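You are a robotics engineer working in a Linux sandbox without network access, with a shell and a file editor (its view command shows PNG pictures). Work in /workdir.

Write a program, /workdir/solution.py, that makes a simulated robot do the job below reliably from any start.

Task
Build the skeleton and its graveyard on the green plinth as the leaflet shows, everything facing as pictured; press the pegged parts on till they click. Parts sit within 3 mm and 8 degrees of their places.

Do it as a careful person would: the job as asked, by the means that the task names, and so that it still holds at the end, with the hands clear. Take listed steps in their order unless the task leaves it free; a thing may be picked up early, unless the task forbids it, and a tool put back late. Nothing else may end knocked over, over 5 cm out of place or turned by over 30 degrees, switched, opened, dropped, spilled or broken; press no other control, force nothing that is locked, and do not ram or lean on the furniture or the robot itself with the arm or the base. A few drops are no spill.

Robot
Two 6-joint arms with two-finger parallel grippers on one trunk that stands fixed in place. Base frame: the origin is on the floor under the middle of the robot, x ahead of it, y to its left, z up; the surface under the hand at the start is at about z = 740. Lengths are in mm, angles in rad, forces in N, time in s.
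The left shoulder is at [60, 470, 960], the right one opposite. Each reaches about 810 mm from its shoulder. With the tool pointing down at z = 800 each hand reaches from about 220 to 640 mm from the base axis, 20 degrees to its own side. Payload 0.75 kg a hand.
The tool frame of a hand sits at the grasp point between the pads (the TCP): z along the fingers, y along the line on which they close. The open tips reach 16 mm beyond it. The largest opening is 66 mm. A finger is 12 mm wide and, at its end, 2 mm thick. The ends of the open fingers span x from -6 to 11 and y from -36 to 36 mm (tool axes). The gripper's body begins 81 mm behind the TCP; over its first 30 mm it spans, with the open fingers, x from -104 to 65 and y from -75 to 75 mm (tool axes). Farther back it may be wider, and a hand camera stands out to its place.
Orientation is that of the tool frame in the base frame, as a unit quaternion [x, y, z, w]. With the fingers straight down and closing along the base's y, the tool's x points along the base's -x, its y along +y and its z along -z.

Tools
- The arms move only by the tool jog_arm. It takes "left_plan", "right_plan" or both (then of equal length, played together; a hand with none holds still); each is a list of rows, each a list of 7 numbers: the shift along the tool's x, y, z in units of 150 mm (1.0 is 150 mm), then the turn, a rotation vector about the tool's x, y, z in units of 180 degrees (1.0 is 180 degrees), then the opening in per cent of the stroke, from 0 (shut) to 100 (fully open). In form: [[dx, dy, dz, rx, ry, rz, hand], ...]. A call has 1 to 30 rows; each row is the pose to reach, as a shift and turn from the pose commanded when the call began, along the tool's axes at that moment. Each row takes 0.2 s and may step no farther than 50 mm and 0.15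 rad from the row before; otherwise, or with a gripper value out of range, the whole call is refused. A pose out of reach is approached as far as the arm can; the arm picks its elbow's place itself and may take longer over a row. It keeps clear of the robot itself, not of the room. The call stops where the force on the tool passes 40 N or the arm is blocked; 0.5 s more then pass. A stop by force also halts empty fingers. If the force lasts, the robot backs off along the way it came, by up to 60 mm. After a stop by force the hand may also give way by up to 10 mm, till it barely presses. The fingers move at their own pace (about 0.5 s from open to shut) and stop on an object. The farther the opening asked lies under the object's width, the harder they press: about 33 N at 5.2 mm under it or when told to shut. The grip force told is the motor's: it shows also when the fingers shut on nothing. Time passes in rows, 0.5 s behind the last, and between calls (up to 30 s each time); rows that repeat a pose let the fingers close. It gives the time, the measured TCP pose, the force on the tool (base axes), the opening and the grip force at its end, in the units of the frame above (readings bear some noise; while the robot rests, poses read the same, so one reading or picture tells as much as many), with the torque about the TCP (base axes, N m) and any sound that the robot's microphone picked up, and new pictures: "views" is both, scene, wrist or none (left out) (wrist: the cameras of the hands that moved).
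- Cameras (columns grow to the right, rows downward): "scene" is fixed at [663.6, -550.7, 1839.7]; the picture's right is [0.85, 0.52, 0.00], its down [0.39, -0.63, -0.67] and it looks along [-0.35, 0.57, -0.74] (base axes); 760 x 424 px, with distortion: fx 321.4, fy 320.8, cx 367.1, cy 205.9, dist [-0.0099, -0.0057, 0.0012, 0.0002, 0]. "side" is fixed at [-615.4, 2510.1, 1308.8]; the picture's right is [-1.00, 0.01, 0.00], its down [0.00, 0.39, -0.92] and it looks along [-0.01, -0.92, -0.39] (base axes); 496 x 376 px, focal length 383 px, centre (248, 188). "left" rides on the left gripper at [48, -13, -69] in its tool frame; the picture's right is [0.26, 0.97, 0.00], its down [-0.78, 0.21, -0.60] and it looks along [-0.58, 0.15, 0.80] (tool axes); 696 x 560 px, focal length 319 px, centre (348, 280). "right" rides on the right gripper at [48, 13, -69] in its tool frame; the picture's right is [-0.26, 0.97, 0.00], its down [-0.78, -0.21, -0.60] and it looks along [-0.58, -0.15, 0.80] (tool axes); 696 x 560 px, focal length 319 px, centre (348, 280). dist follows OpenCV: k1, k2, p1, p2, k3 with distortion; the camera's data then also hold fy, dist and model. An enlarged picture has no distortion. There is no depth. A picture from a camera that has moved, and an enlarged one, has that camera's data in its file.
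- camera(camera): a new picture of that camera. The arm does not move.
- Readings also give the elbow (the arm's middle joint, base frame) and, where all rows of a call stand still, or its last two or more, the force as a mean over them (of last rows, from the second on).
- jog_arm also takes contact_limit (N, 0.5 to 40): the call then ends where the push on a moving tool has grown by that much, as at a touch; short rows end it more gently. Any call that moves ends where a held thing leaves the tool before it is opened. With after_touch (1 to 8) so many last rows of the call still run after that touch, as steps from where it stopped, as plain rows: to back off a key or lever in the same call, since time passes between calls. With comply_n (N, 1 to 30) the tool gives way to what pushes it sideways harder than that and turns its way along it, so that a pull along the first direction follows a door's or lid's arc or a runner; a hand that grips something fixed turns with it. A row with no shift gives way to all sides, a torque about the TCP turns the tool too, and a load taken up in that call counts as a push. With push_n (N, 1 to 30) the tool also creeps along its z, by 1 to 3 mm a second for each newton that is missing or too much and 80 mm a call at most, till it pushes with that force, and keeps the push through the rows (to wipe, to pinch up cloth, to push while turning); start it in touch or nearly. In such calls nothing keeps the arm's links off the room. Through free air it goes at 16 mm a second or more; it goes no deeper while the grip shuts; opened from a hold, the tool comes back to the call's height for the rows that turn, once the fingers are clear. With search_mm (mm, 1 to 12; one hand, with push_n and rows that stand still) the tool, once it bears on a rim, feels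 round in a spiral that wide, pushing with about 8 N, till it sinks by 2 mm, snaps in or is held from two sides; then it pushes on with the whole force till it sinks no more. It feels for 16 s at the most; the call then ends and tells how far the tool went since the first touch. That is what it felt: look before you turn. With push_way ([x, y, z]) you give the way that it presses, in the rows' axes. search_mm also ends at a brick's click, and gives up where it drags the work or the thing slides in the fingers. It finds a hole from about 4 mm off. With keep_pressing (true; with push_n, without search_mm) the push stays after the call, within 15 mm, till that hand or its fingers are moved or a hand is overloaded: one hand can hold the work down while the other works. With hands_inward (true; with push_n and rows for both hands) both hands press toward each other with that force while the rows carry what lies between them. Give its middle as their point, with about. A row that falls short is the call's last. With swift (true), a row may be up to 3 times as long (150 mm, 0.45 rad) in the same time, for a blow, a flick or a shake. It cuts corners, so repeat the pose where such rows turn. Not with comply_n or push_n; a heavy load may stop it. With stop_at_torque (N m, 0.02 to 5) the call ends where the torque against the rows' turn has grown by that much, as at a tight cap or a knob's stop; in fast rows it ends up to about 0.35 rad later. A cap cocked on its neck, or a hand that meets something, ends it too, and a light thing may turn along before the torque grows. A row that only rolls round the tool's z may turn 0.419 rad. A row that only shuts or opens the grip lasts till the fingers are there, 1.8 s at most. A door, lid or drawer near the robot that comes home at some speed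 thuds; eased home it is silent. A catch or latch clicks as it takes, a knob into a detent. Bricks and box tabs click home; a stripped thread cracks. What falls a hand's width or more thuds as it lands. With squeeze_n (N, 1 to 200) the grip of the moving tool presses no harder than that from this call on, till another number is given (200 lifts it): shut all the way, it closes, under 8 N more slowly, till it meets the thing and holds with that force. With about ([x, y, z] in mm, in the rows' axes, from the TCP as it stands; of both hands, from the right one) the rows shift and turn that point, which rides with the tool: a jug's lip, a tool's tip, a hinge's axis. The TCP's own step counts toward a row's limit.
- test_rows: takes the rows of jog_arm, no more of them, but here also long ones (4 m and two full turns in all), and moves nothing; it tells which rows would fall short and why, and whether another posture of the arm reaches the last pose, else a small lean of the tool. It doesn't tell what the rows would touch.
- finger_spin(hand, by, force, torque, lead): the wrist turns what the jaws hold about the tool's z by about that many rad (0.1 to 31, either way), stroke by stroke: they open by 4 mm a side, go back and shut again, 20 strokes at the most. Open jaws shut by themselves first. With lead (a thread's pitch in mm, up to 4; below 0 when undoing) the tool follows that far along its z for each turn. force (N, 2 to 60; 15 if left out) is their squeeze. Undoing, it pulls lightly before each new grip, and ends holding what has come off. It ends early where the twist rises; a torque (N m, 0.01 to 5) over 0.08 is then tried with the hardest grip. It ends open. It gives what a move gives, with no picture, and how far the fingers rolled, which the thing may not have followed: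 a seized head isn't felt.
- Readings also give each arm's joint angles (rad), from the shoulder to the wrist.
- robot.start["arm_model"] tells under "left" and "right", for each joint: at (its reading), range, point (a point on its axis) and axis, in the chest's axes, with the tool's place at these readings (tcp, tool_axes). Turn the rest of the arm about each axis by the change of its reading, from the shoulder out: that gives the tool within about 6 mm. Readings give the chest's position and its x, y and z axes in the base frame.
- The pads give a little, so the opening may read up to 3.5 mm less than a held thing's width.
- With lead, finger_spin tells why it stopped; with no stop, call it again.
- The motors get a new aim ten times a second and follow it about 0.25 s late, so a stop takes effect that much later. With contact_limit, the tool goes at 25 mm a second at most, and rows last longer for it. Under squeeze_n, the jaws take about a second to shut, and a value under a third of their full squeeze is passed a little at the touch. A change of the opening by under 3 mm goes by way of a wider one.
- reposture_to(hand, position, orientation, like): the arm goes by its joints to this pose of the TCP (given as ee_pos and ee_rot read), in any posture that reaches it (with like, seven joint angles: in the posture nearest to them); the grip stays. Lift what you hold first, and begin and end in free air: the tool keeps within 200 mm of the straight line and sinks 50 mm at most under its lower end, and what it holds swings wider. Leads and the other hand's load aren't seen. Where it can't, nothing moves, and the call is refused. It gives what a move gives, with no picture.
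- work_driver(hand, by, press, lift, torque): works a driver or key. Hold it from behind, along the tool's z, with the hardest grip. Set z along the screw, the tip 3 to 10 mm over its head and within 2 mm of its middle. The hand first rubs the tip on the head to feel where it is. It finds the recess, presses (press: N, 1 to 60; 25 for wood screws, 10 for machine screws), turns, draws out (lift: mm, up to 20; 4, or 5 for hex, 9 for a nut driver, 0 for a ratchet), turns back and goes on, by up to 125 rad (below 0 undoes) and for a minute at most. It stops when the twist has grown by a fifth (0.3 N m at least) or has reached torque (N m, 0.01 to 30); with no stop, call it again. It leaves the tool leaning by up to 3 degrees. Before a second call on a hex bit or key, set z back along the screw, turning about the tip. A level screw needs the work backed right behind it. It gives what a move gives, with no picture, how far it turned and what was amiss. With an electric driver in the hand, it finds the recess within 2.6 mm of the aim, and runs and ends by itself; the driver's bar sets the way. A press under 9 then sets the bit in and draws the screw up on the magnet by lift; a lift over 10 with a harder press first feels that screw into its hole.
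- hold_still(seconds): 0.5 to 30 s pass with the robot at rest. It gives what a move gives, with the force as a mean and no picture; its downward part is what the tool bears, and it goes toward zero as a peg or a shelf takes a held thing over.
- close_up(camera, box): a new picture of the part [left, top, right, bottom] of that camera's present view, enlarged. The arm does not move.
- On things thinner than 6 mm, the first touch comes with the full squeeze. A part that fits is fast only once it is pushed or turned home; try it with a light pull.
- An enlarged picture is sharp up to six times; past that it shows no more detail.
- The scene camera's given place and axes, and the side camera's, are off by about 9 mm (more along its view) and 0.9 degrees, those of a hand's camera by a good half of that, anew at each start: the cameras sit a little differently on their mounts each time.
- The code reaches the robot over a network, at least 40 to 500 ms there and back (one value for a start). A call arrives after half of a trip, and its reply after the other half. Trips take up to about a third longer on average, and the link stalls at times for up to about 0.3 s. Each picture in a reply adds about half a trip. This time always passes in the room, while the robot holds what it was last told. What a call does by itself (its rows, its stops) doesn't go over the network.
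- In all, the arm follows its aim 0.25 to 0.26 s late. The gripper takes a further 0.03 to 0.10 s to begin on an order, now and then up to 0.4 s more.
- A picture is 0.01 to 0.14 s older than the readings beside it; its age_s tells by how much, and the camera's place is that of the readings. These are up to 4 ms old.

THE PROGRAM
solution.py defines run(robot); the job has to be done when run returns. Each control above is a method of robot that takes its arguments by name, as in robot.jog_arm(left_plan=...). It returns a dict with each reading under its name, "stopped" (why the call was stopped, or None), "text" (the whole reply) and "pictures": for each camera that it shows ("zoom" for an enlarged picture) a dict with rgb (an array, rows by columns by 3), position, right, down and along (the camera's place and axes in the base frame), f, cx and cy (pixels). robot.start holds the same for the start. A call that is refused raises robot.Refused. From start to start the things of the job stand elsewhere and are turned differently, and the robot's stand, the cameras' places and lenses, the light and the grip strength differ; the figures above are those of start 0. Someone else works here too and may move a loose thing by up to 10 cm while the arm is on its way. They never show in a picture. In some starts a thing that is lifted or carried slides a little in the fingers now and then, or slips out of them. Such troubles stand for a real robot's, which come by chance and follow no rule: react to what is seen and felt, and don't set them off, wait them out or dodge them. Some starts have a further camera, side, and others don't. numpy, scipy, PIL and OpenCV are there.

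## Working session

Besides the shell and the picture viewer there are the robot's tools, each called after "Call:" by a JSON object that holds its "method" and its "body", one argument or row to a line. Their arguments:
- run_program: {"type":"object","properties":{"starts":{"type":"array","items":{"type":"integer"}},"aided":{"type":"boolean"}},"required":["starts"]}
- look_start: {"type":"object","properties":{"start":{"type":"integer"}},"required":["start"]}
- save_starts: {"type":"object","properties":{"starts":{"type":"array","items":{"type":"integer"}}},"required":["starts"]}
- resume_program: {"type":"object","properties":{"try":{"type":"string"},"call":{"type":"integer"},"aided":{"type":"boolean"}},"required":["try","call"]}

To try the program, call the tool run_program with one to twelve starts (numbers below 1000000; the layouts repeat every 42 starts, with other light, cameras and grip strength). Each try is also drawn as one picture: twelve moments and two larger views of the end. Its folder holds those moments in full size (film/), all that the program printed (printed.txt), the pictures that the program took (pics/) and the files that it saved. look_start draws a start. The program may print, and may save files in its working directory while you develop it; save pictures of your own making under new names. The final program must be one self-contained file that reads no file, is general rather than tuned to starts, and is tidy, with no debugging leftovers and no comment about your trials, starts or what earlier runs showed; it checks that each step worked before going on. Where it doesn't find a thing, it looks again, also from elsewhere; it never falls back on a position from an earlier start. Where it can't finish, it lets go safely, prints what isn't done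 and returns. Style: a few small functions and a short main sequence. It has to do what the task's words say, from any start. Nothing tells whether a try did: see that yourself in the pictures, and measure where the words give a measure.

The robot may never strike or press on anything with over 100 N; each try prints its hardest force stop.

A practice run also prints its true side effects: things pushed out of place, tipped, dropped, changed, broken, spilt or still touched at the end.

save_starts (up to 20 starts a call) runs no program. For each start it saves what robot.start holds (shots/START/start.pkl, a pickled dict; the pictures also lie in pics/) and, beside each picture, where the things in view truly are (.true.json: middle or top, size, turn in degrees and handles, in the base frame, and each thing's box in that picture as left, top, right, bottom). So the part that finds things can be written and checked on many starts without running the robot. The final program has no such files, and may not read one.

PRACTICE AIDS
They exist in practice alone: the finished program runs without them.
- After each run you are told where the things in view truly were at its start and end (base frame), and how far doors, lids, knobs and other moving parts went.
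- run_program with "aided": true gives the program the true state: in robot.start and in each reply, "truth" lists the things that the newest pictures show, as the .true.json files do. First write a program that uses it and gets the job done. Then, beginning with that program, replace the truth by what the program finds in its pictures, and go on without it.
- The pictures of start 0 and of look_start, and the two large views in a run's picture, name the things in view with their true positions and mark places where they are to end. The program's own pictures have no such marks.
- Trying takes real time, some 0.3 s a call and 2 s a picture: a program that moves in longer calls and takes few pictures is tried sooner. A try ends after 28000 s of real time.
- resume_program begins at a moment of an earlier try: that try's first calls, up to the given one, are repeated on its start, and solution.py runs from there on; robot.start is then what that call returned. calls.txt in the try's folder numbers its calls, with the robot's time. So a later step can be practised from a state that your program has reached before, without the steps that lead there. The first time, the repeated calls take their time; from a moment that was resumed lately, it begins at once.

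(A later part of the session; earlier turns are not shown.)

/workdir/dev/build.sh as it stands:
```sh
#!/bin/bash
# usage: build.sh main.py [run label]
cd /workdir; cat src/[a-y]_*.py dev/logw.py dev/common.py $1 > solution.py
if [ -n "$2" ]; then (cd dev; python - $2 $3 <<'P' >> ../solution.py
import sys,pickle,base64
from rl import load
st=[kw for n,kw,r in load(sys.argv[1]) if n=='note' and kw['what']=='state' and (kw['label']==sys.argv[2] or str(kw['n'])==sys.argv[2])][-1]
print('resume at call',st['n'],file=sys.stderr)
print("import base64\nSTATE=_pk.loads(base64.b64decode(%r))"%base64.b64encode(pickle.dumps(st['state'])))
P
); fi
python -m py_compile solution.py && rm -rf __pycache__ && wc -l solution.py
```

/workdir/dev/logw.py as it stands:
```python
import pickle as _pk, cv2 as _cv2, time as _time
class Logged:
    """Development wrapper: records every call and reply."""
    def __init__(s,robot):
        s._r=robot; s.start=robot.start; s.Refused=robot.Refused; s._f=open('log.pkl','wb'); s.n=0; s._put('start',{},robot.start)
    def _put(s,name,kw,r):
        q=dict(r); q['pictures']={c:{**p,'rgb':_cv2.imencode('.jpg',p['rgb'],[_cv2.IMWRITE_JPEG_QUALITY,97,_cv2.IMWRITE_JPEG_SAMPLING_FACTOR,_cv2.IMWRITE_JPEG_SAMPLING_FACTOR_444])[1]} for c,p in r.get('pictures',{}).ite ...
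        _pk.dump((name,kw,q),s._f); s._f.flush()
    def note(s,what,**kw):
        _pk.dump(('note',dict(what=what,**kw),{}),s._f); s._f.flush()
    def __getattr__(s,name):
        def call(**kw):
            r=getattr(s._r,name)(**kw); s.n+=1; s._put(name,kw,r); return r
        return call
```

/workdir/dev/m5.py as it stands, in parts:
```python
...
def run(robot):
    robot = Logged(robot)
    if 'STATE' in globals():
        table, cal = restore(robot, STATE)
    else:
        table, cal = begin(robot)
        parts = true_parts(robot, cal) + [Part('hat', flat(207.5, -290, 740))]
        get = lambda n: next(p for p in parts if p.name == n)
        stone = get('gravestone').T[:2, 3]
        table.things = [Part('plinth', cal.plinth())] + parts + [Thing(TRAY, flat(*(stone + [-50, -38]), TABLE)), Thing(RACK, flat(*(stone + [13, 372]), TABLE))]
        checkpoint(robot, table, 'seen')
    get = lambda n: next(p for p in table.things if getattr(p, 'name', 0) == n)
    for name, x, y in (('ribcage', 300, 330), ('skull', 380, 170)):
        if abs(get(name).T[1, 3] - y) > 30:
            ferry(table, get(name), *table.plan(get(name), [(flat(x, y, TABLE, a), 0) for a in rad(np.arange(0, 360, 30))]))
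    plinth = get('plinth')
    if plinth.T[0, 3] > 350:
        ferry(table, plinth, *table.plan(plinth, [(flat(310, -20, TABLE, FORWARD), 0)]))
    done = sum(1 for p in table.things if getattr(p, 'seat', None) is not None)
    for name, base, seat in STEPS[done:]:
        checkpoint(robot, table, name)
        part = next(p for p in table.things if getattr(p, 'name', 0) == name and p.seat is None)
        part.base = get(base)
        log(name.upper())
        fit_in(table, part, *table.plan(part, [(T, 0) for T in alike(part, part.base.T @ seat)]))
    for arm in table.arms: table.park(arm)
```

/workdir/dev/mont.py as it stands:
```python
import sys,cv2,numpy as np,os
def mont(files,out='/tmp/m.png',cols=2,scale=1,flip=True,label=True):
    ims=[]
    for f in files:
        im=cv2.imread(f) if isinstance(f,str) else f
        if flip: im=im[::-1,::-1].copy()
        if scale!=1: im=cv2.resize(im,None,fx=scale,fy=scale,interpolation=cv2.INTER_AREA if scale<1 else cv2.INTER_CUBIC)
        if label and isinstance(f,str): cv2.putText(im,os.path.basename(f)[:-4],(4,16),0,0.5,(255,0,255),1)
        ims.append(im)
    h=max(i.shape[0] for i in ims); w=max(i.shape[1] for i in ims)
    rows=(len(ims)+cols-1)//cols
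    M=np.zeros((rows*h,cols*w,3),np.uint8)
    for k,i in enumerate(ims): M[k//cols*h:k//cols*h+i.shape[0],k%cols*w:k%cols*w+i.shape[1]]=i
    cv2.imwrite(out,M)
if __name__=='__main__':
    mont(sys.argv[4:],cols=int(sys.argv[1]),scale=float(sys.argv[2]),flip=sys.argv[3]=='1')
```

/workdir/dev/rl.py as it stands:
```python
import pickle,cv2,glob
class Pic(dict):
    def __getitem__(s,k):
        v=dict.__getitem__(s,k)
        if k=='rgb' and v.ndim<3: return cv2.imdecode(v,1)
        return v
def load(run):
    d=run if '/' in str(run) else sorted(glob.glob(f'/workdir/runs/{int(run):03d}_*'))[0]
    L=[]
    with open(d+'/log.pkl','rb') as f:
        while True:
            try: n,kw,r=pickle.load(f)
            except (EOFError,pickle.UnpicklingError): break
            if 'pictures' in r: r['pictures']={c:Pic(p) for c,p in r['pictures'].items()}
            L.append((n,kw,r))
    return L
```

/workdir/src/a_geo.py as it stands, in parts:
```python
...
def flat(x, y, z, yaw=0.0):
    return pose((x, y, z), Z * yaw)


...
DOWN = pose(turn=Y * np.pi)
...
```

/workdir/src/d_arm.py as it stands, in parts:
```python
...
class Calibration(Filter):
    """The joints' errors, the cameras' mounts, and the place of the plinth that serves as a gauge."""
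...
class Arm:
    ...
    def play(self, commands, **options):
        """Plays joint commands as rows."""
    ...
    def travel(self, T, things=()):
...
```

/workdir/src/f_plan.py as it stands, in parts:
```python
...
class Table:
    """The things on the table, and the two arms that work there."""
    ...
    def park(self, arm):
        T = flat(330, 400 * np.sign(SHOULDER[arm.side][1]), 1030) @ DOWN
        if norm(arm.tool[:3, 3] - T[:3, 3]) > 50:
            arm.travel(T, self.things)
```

View /tmp/m.png

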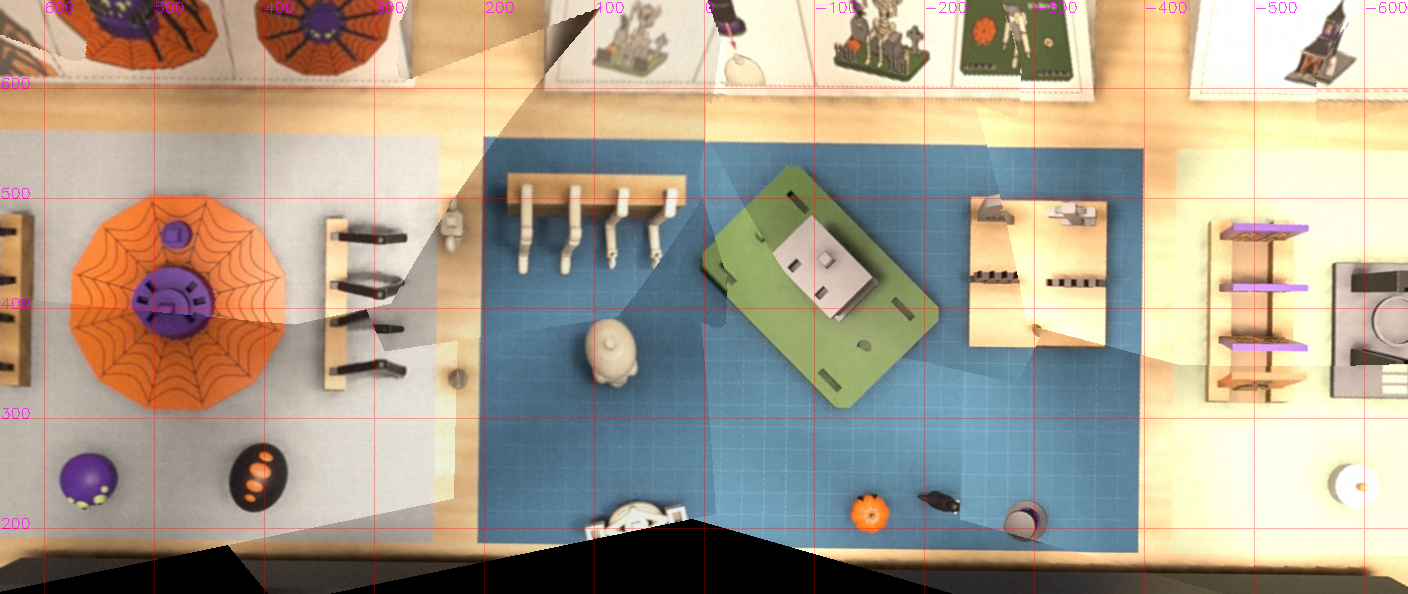

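```bash
cd /workdir; sed -i "s/(('ribcage', 300, 330), ('skull', 380, 170))/(('ribcage', 290, 160), ('skull', 380, 165))/" dev/m5.py; dev/build.sh dev/m5.py 17 seen; sed -n 83,86p runs/017_start0/calls.txt
```

```text
1223 solution.py
83 184.1 s test_rows
84 188.4 s jog_arm
85 189.0 s test_rows
86 189.5 s test_rowsresume at call 84
```

Call:
{"method": "resume_program", "body": {
  "try": "017_start0",
  "call": 84
}}

```text
start 0: the program crashed; ended at 919 s after 373 calls; force stops 0; side effects: none; picture: runs/018_start0/film.png
truly, at the start (base frame, mm): graveyard plinth middle [421.0, -101.0, 771.0], turned -135.0 degrees; gravestone middle [486.0, -260.0, 776.0], turned -90.0 degrees; grave cross middle [486.0, -336.0, 779.0], turned -90.0 degrees; picket fence middle [431.0, -260.0, 766.0], turned -90.0 degrees; picket fence middle [431.0, -336.0, 766.0], turned -90.0 degrees; toy candle middle [388.0, -298.0, 770.0], turned -90.0 degrees; leg bone middle [464.0, 169.0, 767.0], turned 180.0 degrees; arm bone middle [465.0, 93.0, 768.0], turned 180.0 degrees; leg bone middle [464.0, 131.0, 767.0], turned 180.0 degrees; arm bone middle [465.0, 55.0, 768.0], turned 180.0 degrees; grinning pumpkin middle [220.0, -148.0, 755.0], turned 99.0 degrees; raven middle [233.0, -206.0, 757.0], turned 78.0 degrees; pelvis middle [472.0, 232.0, 753.0], turned 179.0 degrees; backbone middle [335.0, 226.0, 758.0], turned -136.0 degrees; ribcage middle [212.0, 63.0, 765.0], turned -77.0 degrees; grinning skull middle [354.0, 86.0, 773.0], turned -74.0 degrees
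truly, at the end (base frame, mm): graveyard plinth middle [308.0, -25.0, 771.0], turned -90.0 degrees; gravestone middle [350.0, 42.0, 777.0], turned -90.0 degrees; grave cross middle [351.0, -91.0, 780.0], turned -89.0 degrees; picket fence middle [255.0, 41.0, 767.0], turned 90.0 degrees; picket fence middle [256.0, -91.0, 767.0], turned -90.0 degrees; toy candle middle [303.0, -91.0, 771.0], turned -90.0 degrees; leg bone middle [464.0, 169.0, 767.0], turned 180.0 degrees; arm bone middle [465.0, 93.0, 768.0], turned 180.0 degrees; leg bone middle [464.0, 131.0, 767.0], turned 180.0 degrees; arm bone middle [465.0, 55.0, 768.0], turned 180.0 degrees; grinning pumpkin middle [220.0, -148.0, 755.0], turned 99.0 degrees; raven middle [233.0, -206.0, 757.0], turned 78.0 degrees; pelvis middle [472.0, 232.0, 753.0], turned 179.0 degrees; backbone middle [335.0, 226.0, 758.0], turned -136.0 degrees; ribcage middle [290.0, 160.0, 765.0], turned 0.0 degrees; grinning skull middle [381.0, 166.0, 773.0], turned 0.0 degrees
Traceback (most recent call last):
  File "solution.py", line 1220, in run
    fit_in(table, part, *table.plan(part, [(T, 0) for T in alike(part, part.base.T @ seat)]))
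    ~~~~~~^^^^^^^^^^^^^^^^^^^^^^^^^^^^^^^^^^^^^^^^^^^^^^^^^^^^^^^^^^^^^^^^^^^^^^^^^^^^^^^^^^^
  File "solution.py", line 1162, in fit_in
    H = take(table, arm, part, grasp)
  File "solution.py", line 969, in take
    arm.move(part.T @ grasp.T, 1, pace=10)
    ~~~~~~~~^^^^^^^^^^^^^^^^^^^^^^^^^^^^^^
  File "solution.py", line 634, in move
    self.follow(self.line(self.tool, T, pace), free)
    ~~~~~~~~~~~^^^^^^^^^^^^^^^^^^^^^^^^^^^^^^^^^^^^^
  File "solution.py", line 618, in follow
    self.play(commands + commands[-1:] * 2 + [last + self.bias])
    ~~~~~~~~~^^^^^^^^^^^^^^^^^^^^^^^^^^^^^^^^^^^^^^^^^^^^^^^^^^^
  File "solution.py", line 601, in play
    raise Trouble(self.reply['stopped'] or 'the arm could not get there')
<run_path>.Trouble: the arm could not get there
```

```bash
cd /workdir; cut -c1-210 runs/018_start0/out.txt | sed 's/ a turn about.*//' 
```

```text
  plan ribcage left cost 4.0 tilt 0 w 8 goal [290. 160.   0.] [-1.22 -0.85  1.53  0.    0.89 -1.45] [-0.93 -0.97  1.76  0.    0.78 -2.5 ]
  locate ribcage 0.61 [-2.9   3.47 -2.11  0.36  0.01 -0.78]
  locate ribcage 0.57 [-0.31 -0.2  -0.11 -0.18  0.03  0.08]
  width 6.9 8 [-0.43  0.   -0.67]
  set down [ 0.62 -1.63  2.35 -0.36 -0.33 -0.07]
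  plan skull left cost 0.0 tilt 0 w 39 goal [380. 165.   0.] [-0.92 -0.7   1.28  0.    0.99 -1.2 ] [-0.76 -0.82  1.51  0.    0.88 -2.33]
  locate skull 0.41 [ 0.21  1.53  1.27  0.39  0.1  -0.85]
  locate skull 0.49 [-0.34 -0.6  -0.08  0.13  0.32 -0.28]
  width 38.6 39 [0.73 0.   0.18]
  set down [-0.48 -0.13  1.77  0.08  0.13 -0.34]
  plan plinth right cost 0.0 tilt 0 w 46 goal [310.   -20.    -1.57] [ 0.76 -0.61  1.11  0.    1.07 -0.01] [ 1.03 -0.56  1.03  0.    1.11 -0.54]
  locate plinth 0.89 [-0.63  0.42  0.07 -0.03 -0.15  0.04]
  locate plinth 0.86 [ 0.24 -0.6  -0.35 -0.06 -0.    0.07]
  width 43.9 46 [0.1  0.   0.17]
  set down [ 0.81 -1.09  0.26 -0.01 -0.05 -0.02]
CHECKPOINT fence 68
FENCE
  plan fence right cost 0.0 tilt 0 w 6 goal [256.94  45.21   1.57] [ 0.51 -0.85  1.61 -0.    0.82  2.08] [ 1.21 -0.46  0.83  0.    1.2  -0.36]
  locate fence 0.66 [ 1.34 -2.58 -0.28 -0.3   0.03 -0.57]
  locate fence 0.67 [-0.03 -0.21 -0.71  0.01 -0.22  0.05]
  width 5.3 6 [ 0.63  0.   -0.37]
  watch 0.45 340 [-0.82 -0.48 -0.31] [-0.27 -0.35  0.85 -0.97  1.84 -2.39]
  measure [ 0.41 -0.03 19.57  0.27  0.12 -0.01] dH [-1.54 -0.38 -1.53 -0.06 -0.09  0.18] dB [-0.55  0.34  1.09] [(np.float64(0.76), True, 0), (np.float64(0.62), True, 1), (np.float64(0.69), True, 0), (np.float6
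  measure [ 1.64 -1.12 12.55 -0.14  0.04 -0.63] dH [ 0.91  0.38  0.69 -0.01  0.09  0.03] dB [ 1.35 -0.14  0.3 ] [(np.float64(0.7), True, 1), (np.float64(0.62), True, 1), (np.float64(0.64), True, 1), (np.float64
  measure [ 0.94 -0.61 11.8  -0.06  0.11 -0.29] dH [0.46 0.4  0.05 0.02 0.27 0.  ] dB [ 0.83 -0.48  0.25] [(np.float64(0.73), True, 1), (np.float64(0.62), True, 0), (np.float64(0.63), True, 0), (np.float64(0.55
  measure [ 0.07  0.71 11.4  -0.41 -0.86  0.08] dH [ 0.04 -0.2  -0.39  0.33 -0.22 -0.06] dB [0.29 0.34 0.5 ] [(np.float64(0.78), True, 1), (np.float64(0.63), True, 0), (np.float64(0.63), True, 0), (np.float64(0
  measure [-0.1   0.19 11.98 -0.49 -0.11 -0.06] dH [-0.23  0.15  0.21  0.13 -0.11  0.02] dB [ 0.31 -0.06 -0.04] [(np.float64(0.79), True, 0), (np.float64(0.63), True, 0), (np.float64(0.65), True, 0), (np.float6
    in [ 3.87 -1.26  8.9  -0.32 -0.76 -0.13] [1.1 2.9 3.1] 5.3 
  measure [ 0.71 -0.31  9.08 -0.03 -0.52  0.52] dH [ 0.32 -0.12 -0.03 -0.25  0.21 -0.07] dB [-2.23  0.3  -0.16] [(np.float64(0.75), True, 3), (np.float64(0.64), True, 0), (np.float64(0.64), True, 2), (np.float6
  measure [ 0.58  0.   11.63 -0.32 -0.11 -0.23] dH [-0.54 -0.06 -0.02  0.09 -0.14  0.08] dB [-0.3  -0.24  0.03] [(np.float64(0.76), True, 0), (np.float64(0.62), True, 0), (np.float64(0.64), True, 0), (np.float6
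    in [-0.43  0.46  5.01 -0.16  0.21 -0.23] [-2.  -3.8 -0.2] 5.3 
    down [-0.39  0.54  0.18 -0.15  0.05 -0.06] [-0.8 -1.6  1. ] 5.3 
  measure [0.19 0.24 0.48 0.42 0.6  0.03] dH [ 0.11 -0.18 -0.31 -0.25  0.27 -0.13] dB [ 0.69 -0.09 -0.03] [(np.float64(0.79), True, 0), (np.float64(0.65), True, 0), (np.float64(0.58), True, 0), (np.float64(0.64
    press 2 [ 0.84 -0.03  0.18  0.09 -0.2   0.12] [2.1 7.  6.3] 5.3 
    press 4 [ 0.04  0.38  0.18  0.09 -0.21  0.13] [0.4 0.4 5.9] 5.3 
    press 7 [ 0.09  0.44  0.06  0.01 -0.28  0.04] [ 3.2  6.8 11.9] 5.3 
  measure [-0.22  0.38  0.17  0.5  -0.05 -0.  ] dH [-0.04  0.06  0.34 -0.03 -0.15  0.01] dB [-0.53  0.02 -0.46] [(np.float64(0.77), True, 0), (np.float64(0.66), True, 0), (np.float64(0.61), True, 0), (np.float6
    eased [-1.    0.48  0.65  0.67  0.27 -0.01] [-2.4 -6.7  0.2] 5.3 
CHECKPOINT fence 142
FENCE
  plan fence right cost 0.0 tilt 0 w 6 goal [256.89 -86.79  -1.57] [ 0.34 -0.93  1.75 -0.    0.75  1.91] [ 1.09 -0.83  1.57 -0.    0.84  2.66]
  locate fence 0.67 [ 1.33 -3.93 -0.42 -0.34  0.05 -0.59]
  locate fence 0.68 [-0.09 -0.   -0.03 -0.   -0.21  0.02]
  width 5.3 6 [-0.03  0.    0.03]
   refused left hand would fall short: row 16, 17, 18, 19, 20, 21, 22, 23, 24 (row 16: the arm would meet the other arm; short by 28.0 mm and 0.052 rad; another posture of the arm reaches the last pose)
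  watch 0.72 270 [ 0.87  0.   -0.5 ] [-1.79 -0.62  1.1   0.95  1.3  -2.6 ]
  measure [-2.38  0.75 21.37 -0.12  0.03 -0.63] dH [ 0.69 -0.74 -0.39  0.36  0.06 -0.02] dB [ 1.36 -1.1   0.66] [(np.float64(0.83), True, 0), (np.float64(0.63), True, 1), (np.float64(0.08), False, 1), (np.float
  measure [ 0.51  0.2  11.19 -0.07 -0.04 -0.04] dH [-0.45  0.4   0.37 -0.16 -0.12  0.12] dB [ 0.28  0.01 -0.08] [(np.float64(0.85), True, 0), (np.float64(0.65), True, 0), (np.float64(0.07), False, 0), (np.float
    in [ 1.32 -0.85  5.01 -0.06 -0.04 -0.2 ] [-2.2 -3.  -0.6] 5.3 
    down [-0.19  0.37  0.69  0.01  0.05  0.05] [0.4 0.1 0.7] 5.3 
  measure [-0.39  0.44  0.63 -0.06  0.17 -0.01] dH [ 0.11  0.08  0.22  0.03  0.12 -0.04] dB [-0.07 -0.1  -0.12] [(np.float64(0.91), True, 0), (np.float64(0.69), True, 0), (np.float64(0.08), False, 0), (np.float
    press 2 [ 0.11  0.45  0.55 -0.06  0.01 -0.01] [0.8 1.  2.6] 5.3 
    press 4 [ 0.11  0.24  0.35 -0.06  0.    0.07] [1.7 3.9 7.6] 5.3 
    press 7 [ 0.17  0.3   0.33  0.03  0.09 -0.01] [ 1.2  2.2 11.3] 5.3 
  measure [ 0.25  0.3   0.71 -0.18 -0.06 -0.13] dH [-0.4  -0.2  -0.08  0.13 -0.08  0.02] dB [ 0.26 -0.33 -0.16] [(np.float64(0.91), True, 0), (np.float64(0.68), True, 0), (np.float64(0.08), False, 0), (np.float
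    eased [ 0.45  0.4   0.91 -0.18 -0.06 -0.21] [1.6 2.4 1. ] 5.3 
   refused left hand would fall short: row 5 (row 5: the arm would meet the other arm; short by 14.0 mm and 0.035 rad; another posture of the arm reaches the last pose)
CHECKPOINT cross 188
CROSS
  plan cross right cost 0.0 tilt 0 w 8 goal [350.89 -86.83  -1.57] [ 0.3  -0.85  1.5  -0.    0.91  1.87] [ 0.92 -0.74  1.31 -0.    1.01  2.49]
  locate cross 0.55 [ 2.74 -3.61 -2.51  0.38 -0.18 -0.57]
  locate cross 0.52 [-0.18 -0.08 -0.94 -0.05  0.7  -0.14]
  width 7.1 8 [-0.1   0.    0.75]
  watch 0.77 270 [ 0.87  0.   -0.5 ] [-1.58 -0.57  0.94  0.89  1.29 -1.86]
  measure [-2.88 -0.43 20.75 -0.18 -1.01 -1.13] dH [ 0.64 -0.68 -1.68  0.3  -0.63  0.27] dB [ 3.22 -1.73  0.54] [(np.float64(0.85), True, 1), (np.float64(0.65), True, 2), (np.float64(0.68), True, 1), (np.float6
  measure [-0.02  0.44 11.99  0.42  0.1   0.01] dH [ 0.24 -0.01  0.15 -0.17  0.09 -0.14] dB [ 0.01  0.1  -0.17] [(np.float64(0.84), True, 0), (np.float64(0.66), True, 0), (np.float64(0.68), True, 0), (np.float6
    in [-0.96  0.86  5.2   0.33  0.19  0.02] [-1.2 -0.7  0. ] 7.1 
    down [-0.07 -1.31  0.03  0.08  0.28 -0.13] [-3.2 -4.6 -0.8] 7.1 
  measure [0.54 0.42 0.46 0.83 0.06 0.34] dH [-0.19  0.33 -0.21 -0.67 -0.23 -0.24] dB [-0.41 -0.62 -0.18] [(np.float64(0.79), True, 0), (np.float64(0.65), True, 1), (np.float64(0.67), True, 0), (np.float64(0.65
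    press 2 [ 1.47 -1.68 -0.25  0.1  -0.33  0.03] [-3.3 -4.3  1.8] 7.1 
    press 4 [ 0.92 -1.5  -0.36  0.01 -0.08  0.03] [-1.5 -2.4  7.1] 7.1 
    press 7 [ 0.83 -1.49 -0.46  0.01 -0.09 -0.05] [-2.7 -2.7 10.4] 7.1 
  measure [ 0.07  0.87 -0.44  0.14  0.03  0.81] dH [ 0.15 -0.36  0.21  0.01  0.16 -0.18] dB [-0.04 -1.96 -0.06] [(np.float64(0.78), True, 2), (np.float64(0.64), True, 0), (np.float64(0.67), True, 1), (np.float6
    eased [ 0.07  1.07 -0.14  0.14  0.03  0.81] [ 0.1 -1.7  0.3] 7.1 
CHECKPOINT gravestone 231
GRAVESTONE
  plan gravestone right cost 0.68 tilt 5 w 8 goal [350.94  45.17  -1.57] [ 0.42 -0.78  1.41  0.1   0.91  1.93] [ 1.04 -0.39  0.65  0.05  1.24  2.6 ]
  locate gravestone 0.67 [ 2.32 -2.88 -1.49 -0.21 -0.35 -1.21]
  locate gravestone 0.69 [ 0.57 -0.47 -1.41 -0.16 -0.1   0.82]
  width 6.9 8 [-0.13  0.    0.13]
  watch 0.77 270 [ 0.87  0.   -0.5 ] [-1.59 -0.96  1.66  0.99  1.09 -2.15]
  measure [-4.99  0.59 19.79  0.26  0.32  0.53] dH [-0.3  -0.55 -0.47  0.09  0.41 -0.03] dB [ 3.81 -3.52  0.96] [(np.float64(0.85), True, 2), (np.float64(0.75), True, 1), (np.float64(0.68), True, 1), (np.float6
  measure [ 0.5   0.45 11.58 -0.15 -0.27 -0.04] dH [ 0.17  0.11  0.22  0.11  0.07 -0.01] dB [-0.    0.02 -0.02] [(np.float64(0.87), True, 0), (np.float64(0.76), True, 0), (np.float64(0.68), True, 0), (np.float6
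  measure [ 0.32  0.54 14.02  0.23 -0.31 -0.32] dH [ 0.81 -0.05 -0.99 -0.   -0.31  0.11] dB [ 0.22 -0.44 -0.72] [(np.float64(0.86), True, 0), (np.float64(0.76), True, 0), (np.float64(0.65), True, 0), (np.float6
  measure [-1.43  1.27 13.91 -0.03  0.47  0.48] dH [-0.74 -0.18  1.22  0.17  0.18 -0.22] dB [-0.35  0.2   0.43] [(np.float64(0.86), True, 0), (np.float64(0.77), True, 1), (np.float64(0.66), True, 0), (np.float6
  measure [-1.34 -0.   11.88 -0.16  0.29 -0.08] dH [-0.1   0.12 -0.57 -0.02  0.01 -0.01] dB [0.26 0.05 0.16] [(np.float64(0.86), True, 0), (np.float64(0.76), True, 0), (np.float64(0.65), True, 0), (np.float64(0
    in [ 1.09  0.04  5.44  0.09 -0.28  0.14] [-4.5 -8.5 -0.4] 6.9 
    down [ 0.32 -0.6  -0.07  0.01 -0.04 -0.16] [ 0.9  1.  -0.3] 6.9 
  measure [-0.06 -0.03  0.33 -0.1  -0.38 -0.09] dH [ 0.14 -0.02 -0.16  0.29 -0.36 -0.1 ] dB [ 0.52 -0.76 -0.08] [(np.float64(0.84), True, 0), (np.float64(0.8), True, 0), (np.float64(0.64), True, 0), (np.float64
    press 2 [-0.46  0.13 -0.8  -0.02 -0.14 -0.09] [ 6.1 10.5  4.3] 6.9 
    press 4 [-0.2  -0.05 -0.83  0.15  0.03 -0.01] [1.2 2.3 5.7] 6.9 
    press 7 [ 0.96 -0.73 -1.11  0.06 -0.05 -0.01] [0.4 0.2 9.4] 6.9 
  measure [ 0.66 -0.39 -0.81  0.17 -0.36 -0.02] dH [-0.2  -0.02  0.09  0.07 -0.31  0.1 ] dB [ 0.63 -0.54 -0.27] [(np.float64(0.84), True, 0), (np.float64(0.82), True, 0), (np.float64(0.62), True, 0), (np.float6
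    eased [ 0.2   0.17 -0.52  0.25 -0.28 -0.03] [5.6 9.6 1.2] 6.9 
CHECKPOINT candle 293
CANDLE
  plan candle right cost 0.0 tilt 0 w 12 goal [302.89 -86.81  -1.57] [ 0.47 -0.98  1.85 -0.    0.7   2.05] [ 1.   -0.78  1.46 -0.    0.89  2.57]
  locate candle 0.56 [-0.45 -2.65  1.14  0.13 -0.09  0.47]
  locate candle 0.53 [-0.03 -0.03 -0.22 -0.07 -0.48  0.66]
  width 10.8 12 [ 0.82  0.   -0.29]
  watch 1.47 420 [ 0.67 -0.67 -0.31] [-2.1  -1.13  2.16  1.39  1.14 -1.43]
  measure [-2.74  3.42 17.73 -0.27 -1.15  0.24] dH [ 0.05  0.12  0.19  0.23 -0.27  0.  ] dB [ 3.02 -4.52  2.55] [(np.float64(0.82), True, 3), (np.float64(0.58), True, 0), (np.float64(0.33), True, 1), (np.float6
  measure [-1.21  0.63 13.66 -0.14  0.08  0.07] dH [ 0.32  0.03 -0.88  0.33 -0.07 -0.02] dB [ 0.22 -0.03 -0.1 ] [(np.float64(0.96), True, 0), (np.float64(0.56), True, 0), (np.float64(0.31), True, 0), (np.float6
  measure [-1.49  0.07 11.73 -0.2   0.31  0.09] dH [ 0.03 -0.25  0.22  0.22  0.23 -0.01] dB [-0.01 -0.03  0.  ] [(np.float64(0.98), True, 0), (np.float64(0.59), True, 0), (np.float64(0.31), True, 0), (np.float6
  measure [-0.75  0.18 13.11  0.25 -0.2  -0.03] dH [ 0.22 -0.08 -0.9  -0.   -0.23 -0.04] dB [ 0.21 -0.15  0.03] [(np.float64(0.98), True, 0), (np.float64(0.57), True, 0), (np.float64(0.32), True, 0), (np.float6
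  measure [-0.97  1.08 13.64  0.15 -0.02 -0.03] dH [-0.69 -0.22 -0.26  0.12 -0.32  0.02] dB [-0.07  0.24 -0.03] [(np.float64(0.98), True, 0), (np.float64(0.58), True, 0), (np.float64(0.31), True, 0), (np.float6
    in [-2.26  1.71 11.55  0.56  0.55 -0.02] [-1.  -1.4  9.9] 10.8 
  measure [-3.05  2.52 11.46  0.95  0.79 -0.06] dH [ 1.11  0.68  0.18 -0.38  0.21  0.01] dB [-0.37 -0.02 -0.1 ] [(np.float64(0.99), True, 0), (np.float64(0.55), True, 1), (np.float64(0.31), True, 0), (np.float6
  measure [ 0.36 -0.08 11.56 -0.16 -0.1  -0.16] dH [ 0.02  0.27 -0.14 -0.   -0.11 -0.01] dB [0.11 0.25 0.08] [(np.float64(0.97), True, 0), (np.float64(0.59), True, 0), (np.float64(0.3), True, 0), (np.float64(0.
    in [ 1.29 -1.04  4.51 -0.41 -0.17 -0.23] [-2.4 -3.4 -0.1] 10.8 
    down [-0.34  0.44  2.06 -0.09  0.15 -0.15] [-0.4 -3.4  1.1] 10.8 
  measure [-0.92  0.39  2.11 -0.16  0.36 -0.09] dH [-0.15 -0.33 -0.15  0.11  0.3  -0.01] dB [ 0.59 -0.27  0.21] [(np.float64(0.96), True, 0), (np.float64(0.62), True, 0), (np.float64(0.29), False, 0), (np.float
    press 2 [-0.56  0.54  1.91 -0.08  0.28 -0.01] [1.9 3.3 3.1] 10.8 
    press 4 [-0.46  0.15  1.71 -0.08  0.28 -0.01] [ 1.9  3.2 10.5] 10.8 
    press 7 [-0.26  0.08  1.72 -0.07  0.11 -0.01] [-0.8  0.1  9.7] 10.8 
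  measure [-0.42  0.13  1.72 -0.18  0.32  0.02] dH [ 0.03 -0.35  0.02  0.13  0.24 -0.01] dB [ 0.03 -0.44  0.03] [(np.float64(0.97), True, 0), (np.float64(0.59), True, 0), (np.float64(0.28), False, 0), (np.float
    eased [ 0.02  0.08  1.94 -0.26  0.24  0.02] [ 1.1  1.1 -0.9] 10.8 
CHECKPOINT pumpkin 364
PUMPKIN
  plan pumpkin right cost 5.02 tilt -15 w 33 goal [302.94  45.19  -1.57] [ 0.97 -0.93  1.91  0.45  0.63 -1.91] [ 1.21 -0.25  0.47 -0.24  1.46  2.04]
  locate pumpkin 0.51 [ 4.09 -0.15 -0.71 -0.42  0.05 -0.97]
  locate pumpkin 0.42 [ 1.03  0.8  -1.43 -0.24 -0.23 -0.4 ]
STOP None [ 0.98 -0.97  1.9   0.44  0.62 -1.86] [0.  0.9 2.1] right hand out of reach, approached as far as the arm can: row 2 (row 2: the arm would meet the robot's body; short by 4.0 mm and 0.0 rad) | right j
```

```bash
cd /workdir; cat > dev/m6.py <<'E'

def run(robot):
    robot = Logged(robot)
    cal = Calibration(); L, R = (Arm(robot, side, cal) for side in ('left', 'right')); table = Table((L, R))
    table.park(L)
    R.travel(flat(330, -20, 900) @ DOWN)
    c0 = R.command.copy(); out = []
    wave = np.r_[np.arange(0, 1.3, .1), np.arange(1.3, -1.3, -.1), np.arange(-1.3, 1.0, .1), [0.95, 1.0, 1.0, 1.02, 1.04, 1.06, 1.08, 1.1, 1.12], [0, 1.2, 0, 1.25, 0, 1.3, 0, 1.35, 0, -1.0, 0, -1.05, 0, -1.1, 0, 1.0, -1.0, 1.0, -1.0]]
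    sg = np.array([.5, 1, -1, .4, .3, .6])
    for w in wave:
        c = c0 + rad(w) * sg
        R.play([c, c] if abs(c - R.command).max() > rad(.5) else [c]); out.append((c - c0, R.q - c0, R.force))
    robot.note('wave', out=out)
E
dev/build.sh dev/m6.py
```

```text
1170 solution.py
```

Call:
{"method": "run_program", "body": {
  "starts": [0,42]
}}

```text
start 0: the program ran to its end; ended at 125 s after 98 calls; force stops 0; side effects: none; picture: runs/019_start0/film.png
truly, at the start (base frame, mm): graveyard plinth middle [421.0, -101.0, 771.0], turned -135.0 degrees; gravestone middle [486.0, -260.0, 776.0], turned -90.0 degrees; grave cross middle [486.0, -336.0, 779.0], turned -90.0 degrees; picket fence middle [431.0, -260.0, 766.0], turned -90.0 degrees; picket fence middle [431.0, -336.0, 766.0], turned -90.0 degrees; toy candle middle [388.0, -298.0, 770.0], turned -90.0 degrees; leg bone middle [464.0, 169.0, 767.0], turned 180.0 degrees; arm bone middle [465.0, 93.0, 768.0], turned 180.0 degrees; leg bone middle [464.0, 131.0, 767.0], turned 180.0 degrees; arm bone middle [465.0, 55.0, 768.0], turned 180.0 degrees; grinning pumpkin middle [220.0, -148.0, 755.0], turned 99.0 degrees; raven middle [233.0, -206.0, 757.0], turned 78.0 degrees; pelvis middle [472.0, 232.0, 753.0], turned 179.0 degrees; backbone middle [335.0, 226.0, 758.0], turned -136.0 degrees; ribcage middle [212.0, 63.0, 765.0], turned -77.0 degrees; grinning skull middle [354.0, 86.0, 773.0], turned -74.0 degrees
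truly, at the end (base frame, mm): graveyard plinth middle [421.0, -101.0, 771.0], turned -135.0 degrees; gravestone middle [486.0, -260.0, 776.0], turned -90.0 degrees; grave cross middle [486.0, -336.0, 779.0], turned -90.0 degrees; picket fence middle [431.0, -260.0, 766.0], turned -90.0 degrees; picket fence middle [431.0, -336.0, 766.0], turned -90.0 degrees; toy candle middle [388.0, -298.0, 770.0], turned -90.0 degrees; leg bone middle [464.0, 169.0, 767.0], turned 180.0 degrees; arm bone middle [465.0, 93.0, 768.0], turned 180.0 degrees; leg bone middle [464.0, 131.0, 767.0], turned 180.0 degrees; arm bone middle [465.0, 55.0, 768.0], turned 180.0 degrees; grinning pumpkin middle [220.0, -148.0, 755.0], turned 99.0 degrees; raven middle [233.0, -206.0, 757.0], turned 78.0 degrees; pelvis middle [472.0, 232.0, 753.0], turned 179.0 degrees; backbone middle [335.0, 226.0, 758.0], turned -136.0 degrees; ribcage middle [212.0, 63.0, 765.0], turned -77.0 degrees; grinning skull middle [354.0, 86.0, 773.0], turned -74.0 degrees

start 42: the program ran to its end; ended at 83 s after 98 calls; force stops 0; side effects: none; picture: runs/019_start42/film.png
truly, at the start (base frame, mm): graveyard plinth middle [421.0, -101.0, 771.0], turned -135.0 degrees; gravestone middle [486.0, -260.0, 776.0], turned -90.0 degrees; grave cross middle [486.0, -336.0, 779.0], turned -90.0 degrees; picket fence middle [431.0, -260.0, 766.0], turned -90.0 degrees; picket fence middle [431.0, -336.0, 766.0], turned -90.0 degrees; toy candle middle [388.0, -298.0, 770.0], turned -90.0 degrees; leg bone middle [464.0, 169.0, 767.0], turned 180.0 degrees; arm bone middle [465.0, 93.0, 768.0], turned 180.0 degrees; leg bone middle [464.0, 131.0, 767.0], turned 180.0 degrees;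 arm bone middle [465.0, 55.0, 768.0], turned 180.0 degrees; grinning pumpkin middle [220.0, -148.0, 755.0], turned 99.0 degrees; raven middle [233.0, -206.0, 757.0], turned 78.0 degrees; pelvis middle [472.0, 232.0, 753.0], turned 179.0 degrees; backbone middle [335.0, 226.0, 758.0], turned -136.0 degrees; ribcage middle [212.0, 63.0, 765.0], turned -77.0 degrees; grinning skull middle [354.0, 86.0, 773.0], turned -74.0 degrees
truly, at the end (base frame, mm): graveyard plinth middle [421.0, -101.0, 771.0], turned -135.0 degrees; gravestone middle [486.0, -260.0, 776.0], turned -90.0 degrees; grave cross middle [486.0, -336.0, 779.0], turned -90.0 degrees; picket fence middle [431.0, -260.0, 766.0], turned -90.0 degrees; picket fence middle [431.0, -336.0, 766.0], turned -90.0 degrees; toy candle middle [388.0, -298.0, 770.0], turned -90.0 degrees; leg bone middle [464.0, 169.0, 767.0], turned 180.0 degrees; arm bone middle [465.0, 93.0, 768.0], turned 180.0 degrees; leg bone middle [464.0, 131.0, 767.0], turned 180.0 degrees; arm bone middle [465.0, 55.0, 768.0], turned 180.0 degrees; grinning pumpkin middle [220.0, -148.0, 755.0], turned 99.0 degrees; raven middle [233.0, -206.0, 757.0], turned 78.0 degrees; pelvis middle [472.0, 232.0, 753.0], turned 179.0 degrees; backbone middle [335.0, 226.0, 758.0], turned -136.0 degrees; ribcage middle [212.0, 63.0, 765.0], turned -77.0 degrees; grinning skull middle [354.0, 86.0, 773.0], turned -74.0 degrees
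```

```bash
cd /workdir/dev; rm -f /tmp/m.png; cat > t14.py <<'E'
from lib import *
ims=[]
for run in ('/workdir/runs/019_start0','/workdir/runs/019_start42'):
    out=[kw for n,kw,r in load(run) if n=='note'][0]['out']
    C=np.degrees([o[0] for o in out]); Q=np.degrees([o[1] for o in out])
    for j in range(6):
        im=np.full((300,230,3),255,'u1'); sc=105/abs(C[:,j]).max(); q=Q[:,j]-(Q[:,j].max()+Q[:,j].min())/2
        P=np.int32(np.c_[115+C[:,j]*sc,150-q*sc*1.4])
        n=len(P)-19
        cv2.polylines(im,[P[:n]],False,(255,0,0),1)
        for p in P[:n]: cv2.circle(im,tuple(p),1,(0,0,0),-1)
        for p in P[n:]: cv2.circle(im,tuple(p),2,(0,0,255),-1)
        cv2.putText(im,f'j{j} +-{abs(C[:,j]).max():.2f}',(3,14),0,.5,(0,0,0)); ims.append(im)
    print((C-Q)[-28:].T)
mont(ims,cols=6,flip=False)
E
python t14.py
```

```text
[[ 0.3   0.31  0.3   0.32  0.3   0.3   0.3   0.24  0.26 -0.31  0.27 -0.24  0.36 -0.27  0.22 -0.39  0.27 -0.27 -0.07  0.33 -0.18  0.17 -0.26  0.32  0.28 -0.24  0.11 -0.14]
 [-0.29 -0.28 -0.32 -0.23 -0.21 -0.21 -0.23 -0.43 -0.38 -1.57 -0.63 -1.82 -0.83 -2.06 -0.81 -1.97 -0.57 -1.92 -1.96 -0.95 -1.9  -0.82 -1.58 -0.44 -0.23 -2.1  -0.22 -1.89]
 [-1.34 -1.31 -1.24 -1.35 -1.34 -1.34 -1.29 -1.16 -1.2  -0.16 -0.87  0.3  -0.47  0.45 -0.76 -0.56 -1.38 -0.51 -0.37 -1.34 -0.42 -1.19 -0.97 -1.65 -1.56 -0.06 -1.35 -0.27]
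 [ 0.14  0.16  0.16  0.11  0.11  0.12  0.13  0.2   0.15 -0.18  0.1  -0.22 -0.08 -0.21  0.25  0.01  0.07 -0.19 -0.46 -0.02 -0.11  0.2  -0.23  0.04  0.12 -0.4   0.22 -0.46]
 [ 0.29  0.26  0.23  0.37  0.34  0.34  0.32  0.29  0.4   0.    0.02 -0.37 -0.28 -0.52 -0.07  0.25  0.2   0.04  0.11  0.53  0.16  0.11  0.32  0.23  0.32 -0.16  0.15 -0.06]
 [ 0.55  0.57  0.56  0.6   0.57  0.58  0.58  0.51  0.54 -0.16  0.12 -0.08  0.26 -0.58  0.18 -0.62  0.27 -0.58 -0.04  0.56 -0.12  0.48 -0.18  0.54  0.33 -0.57  0.01  0.  ]]
[[ 0.35  0.4   0.4   0.23  0.22  0.23  0.24  0.24  0.25 -0.33  0.29 -0.34  0.28 -0.32  0.31 -0.28  0.24 -0.39 -0.2   0.24 -0.25  0.28 -0.24  0.35  0.39 -0.13  0.35 -0.25]
 [-0.37 -0.4  -0.42 -0.31 -0.3  -0.3  -0.28 -0.28 -0.28 -1.4  -0.78 -2.02 -0.83 -1.77 -0.42 -1.77 -0.44 -1.78 -2.21 -1.15 -2.06 -1.05 -2.19 -1.04 -0.31 -1.91 -0.16 -1.95]
 [-1.14 -1.11 -1.07 -1.25 -1.26 -1.24 -1.26 -1.25 -1.23 -0.22 -0.56  0.13 -1.11 -0.82 -1.39 -0.25 -1.53 -0.97 -0.11 -1.19 -0.29 -1.26 -0.1  -1.24 -1.29 -0.26 -1.6  -0.1 ]
 [ 0.14  0.06  0.06  0.11  0.11  0.12  0.13  0.14  0.15  0.08  0.15 -0.11  0.13 -0.2   0.13 -0.32  0.11 -0.1  -0.34  0.1  -0.26 -0.1  -0.21 -0.04 -0.04 -0.27  0.12 -0.04]
 [ 0.17  0.12  0.11  0.34  0.34  0.33  0.34  0.33  0.32 -0.08 -0.23 -0.19  0.23  0.45  0.36  0.08  0.38  0.67 -0.09  0.39 -0.02  0.24 -0.2   0.11  0.16 -0.34  0.28 -0.19]
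 [ 0.6   0.69  0.68  0.51  0.5   0.51  0.52  0.53  0.53 -0.12  0.13 -0.43  0.14 -0.16  0.18 -0.1   0.12 -0.25 -0.32  0.21 -0.28  0.3  -0.4   0.35  0.58 -0.37  0.51 -0.54]]
```

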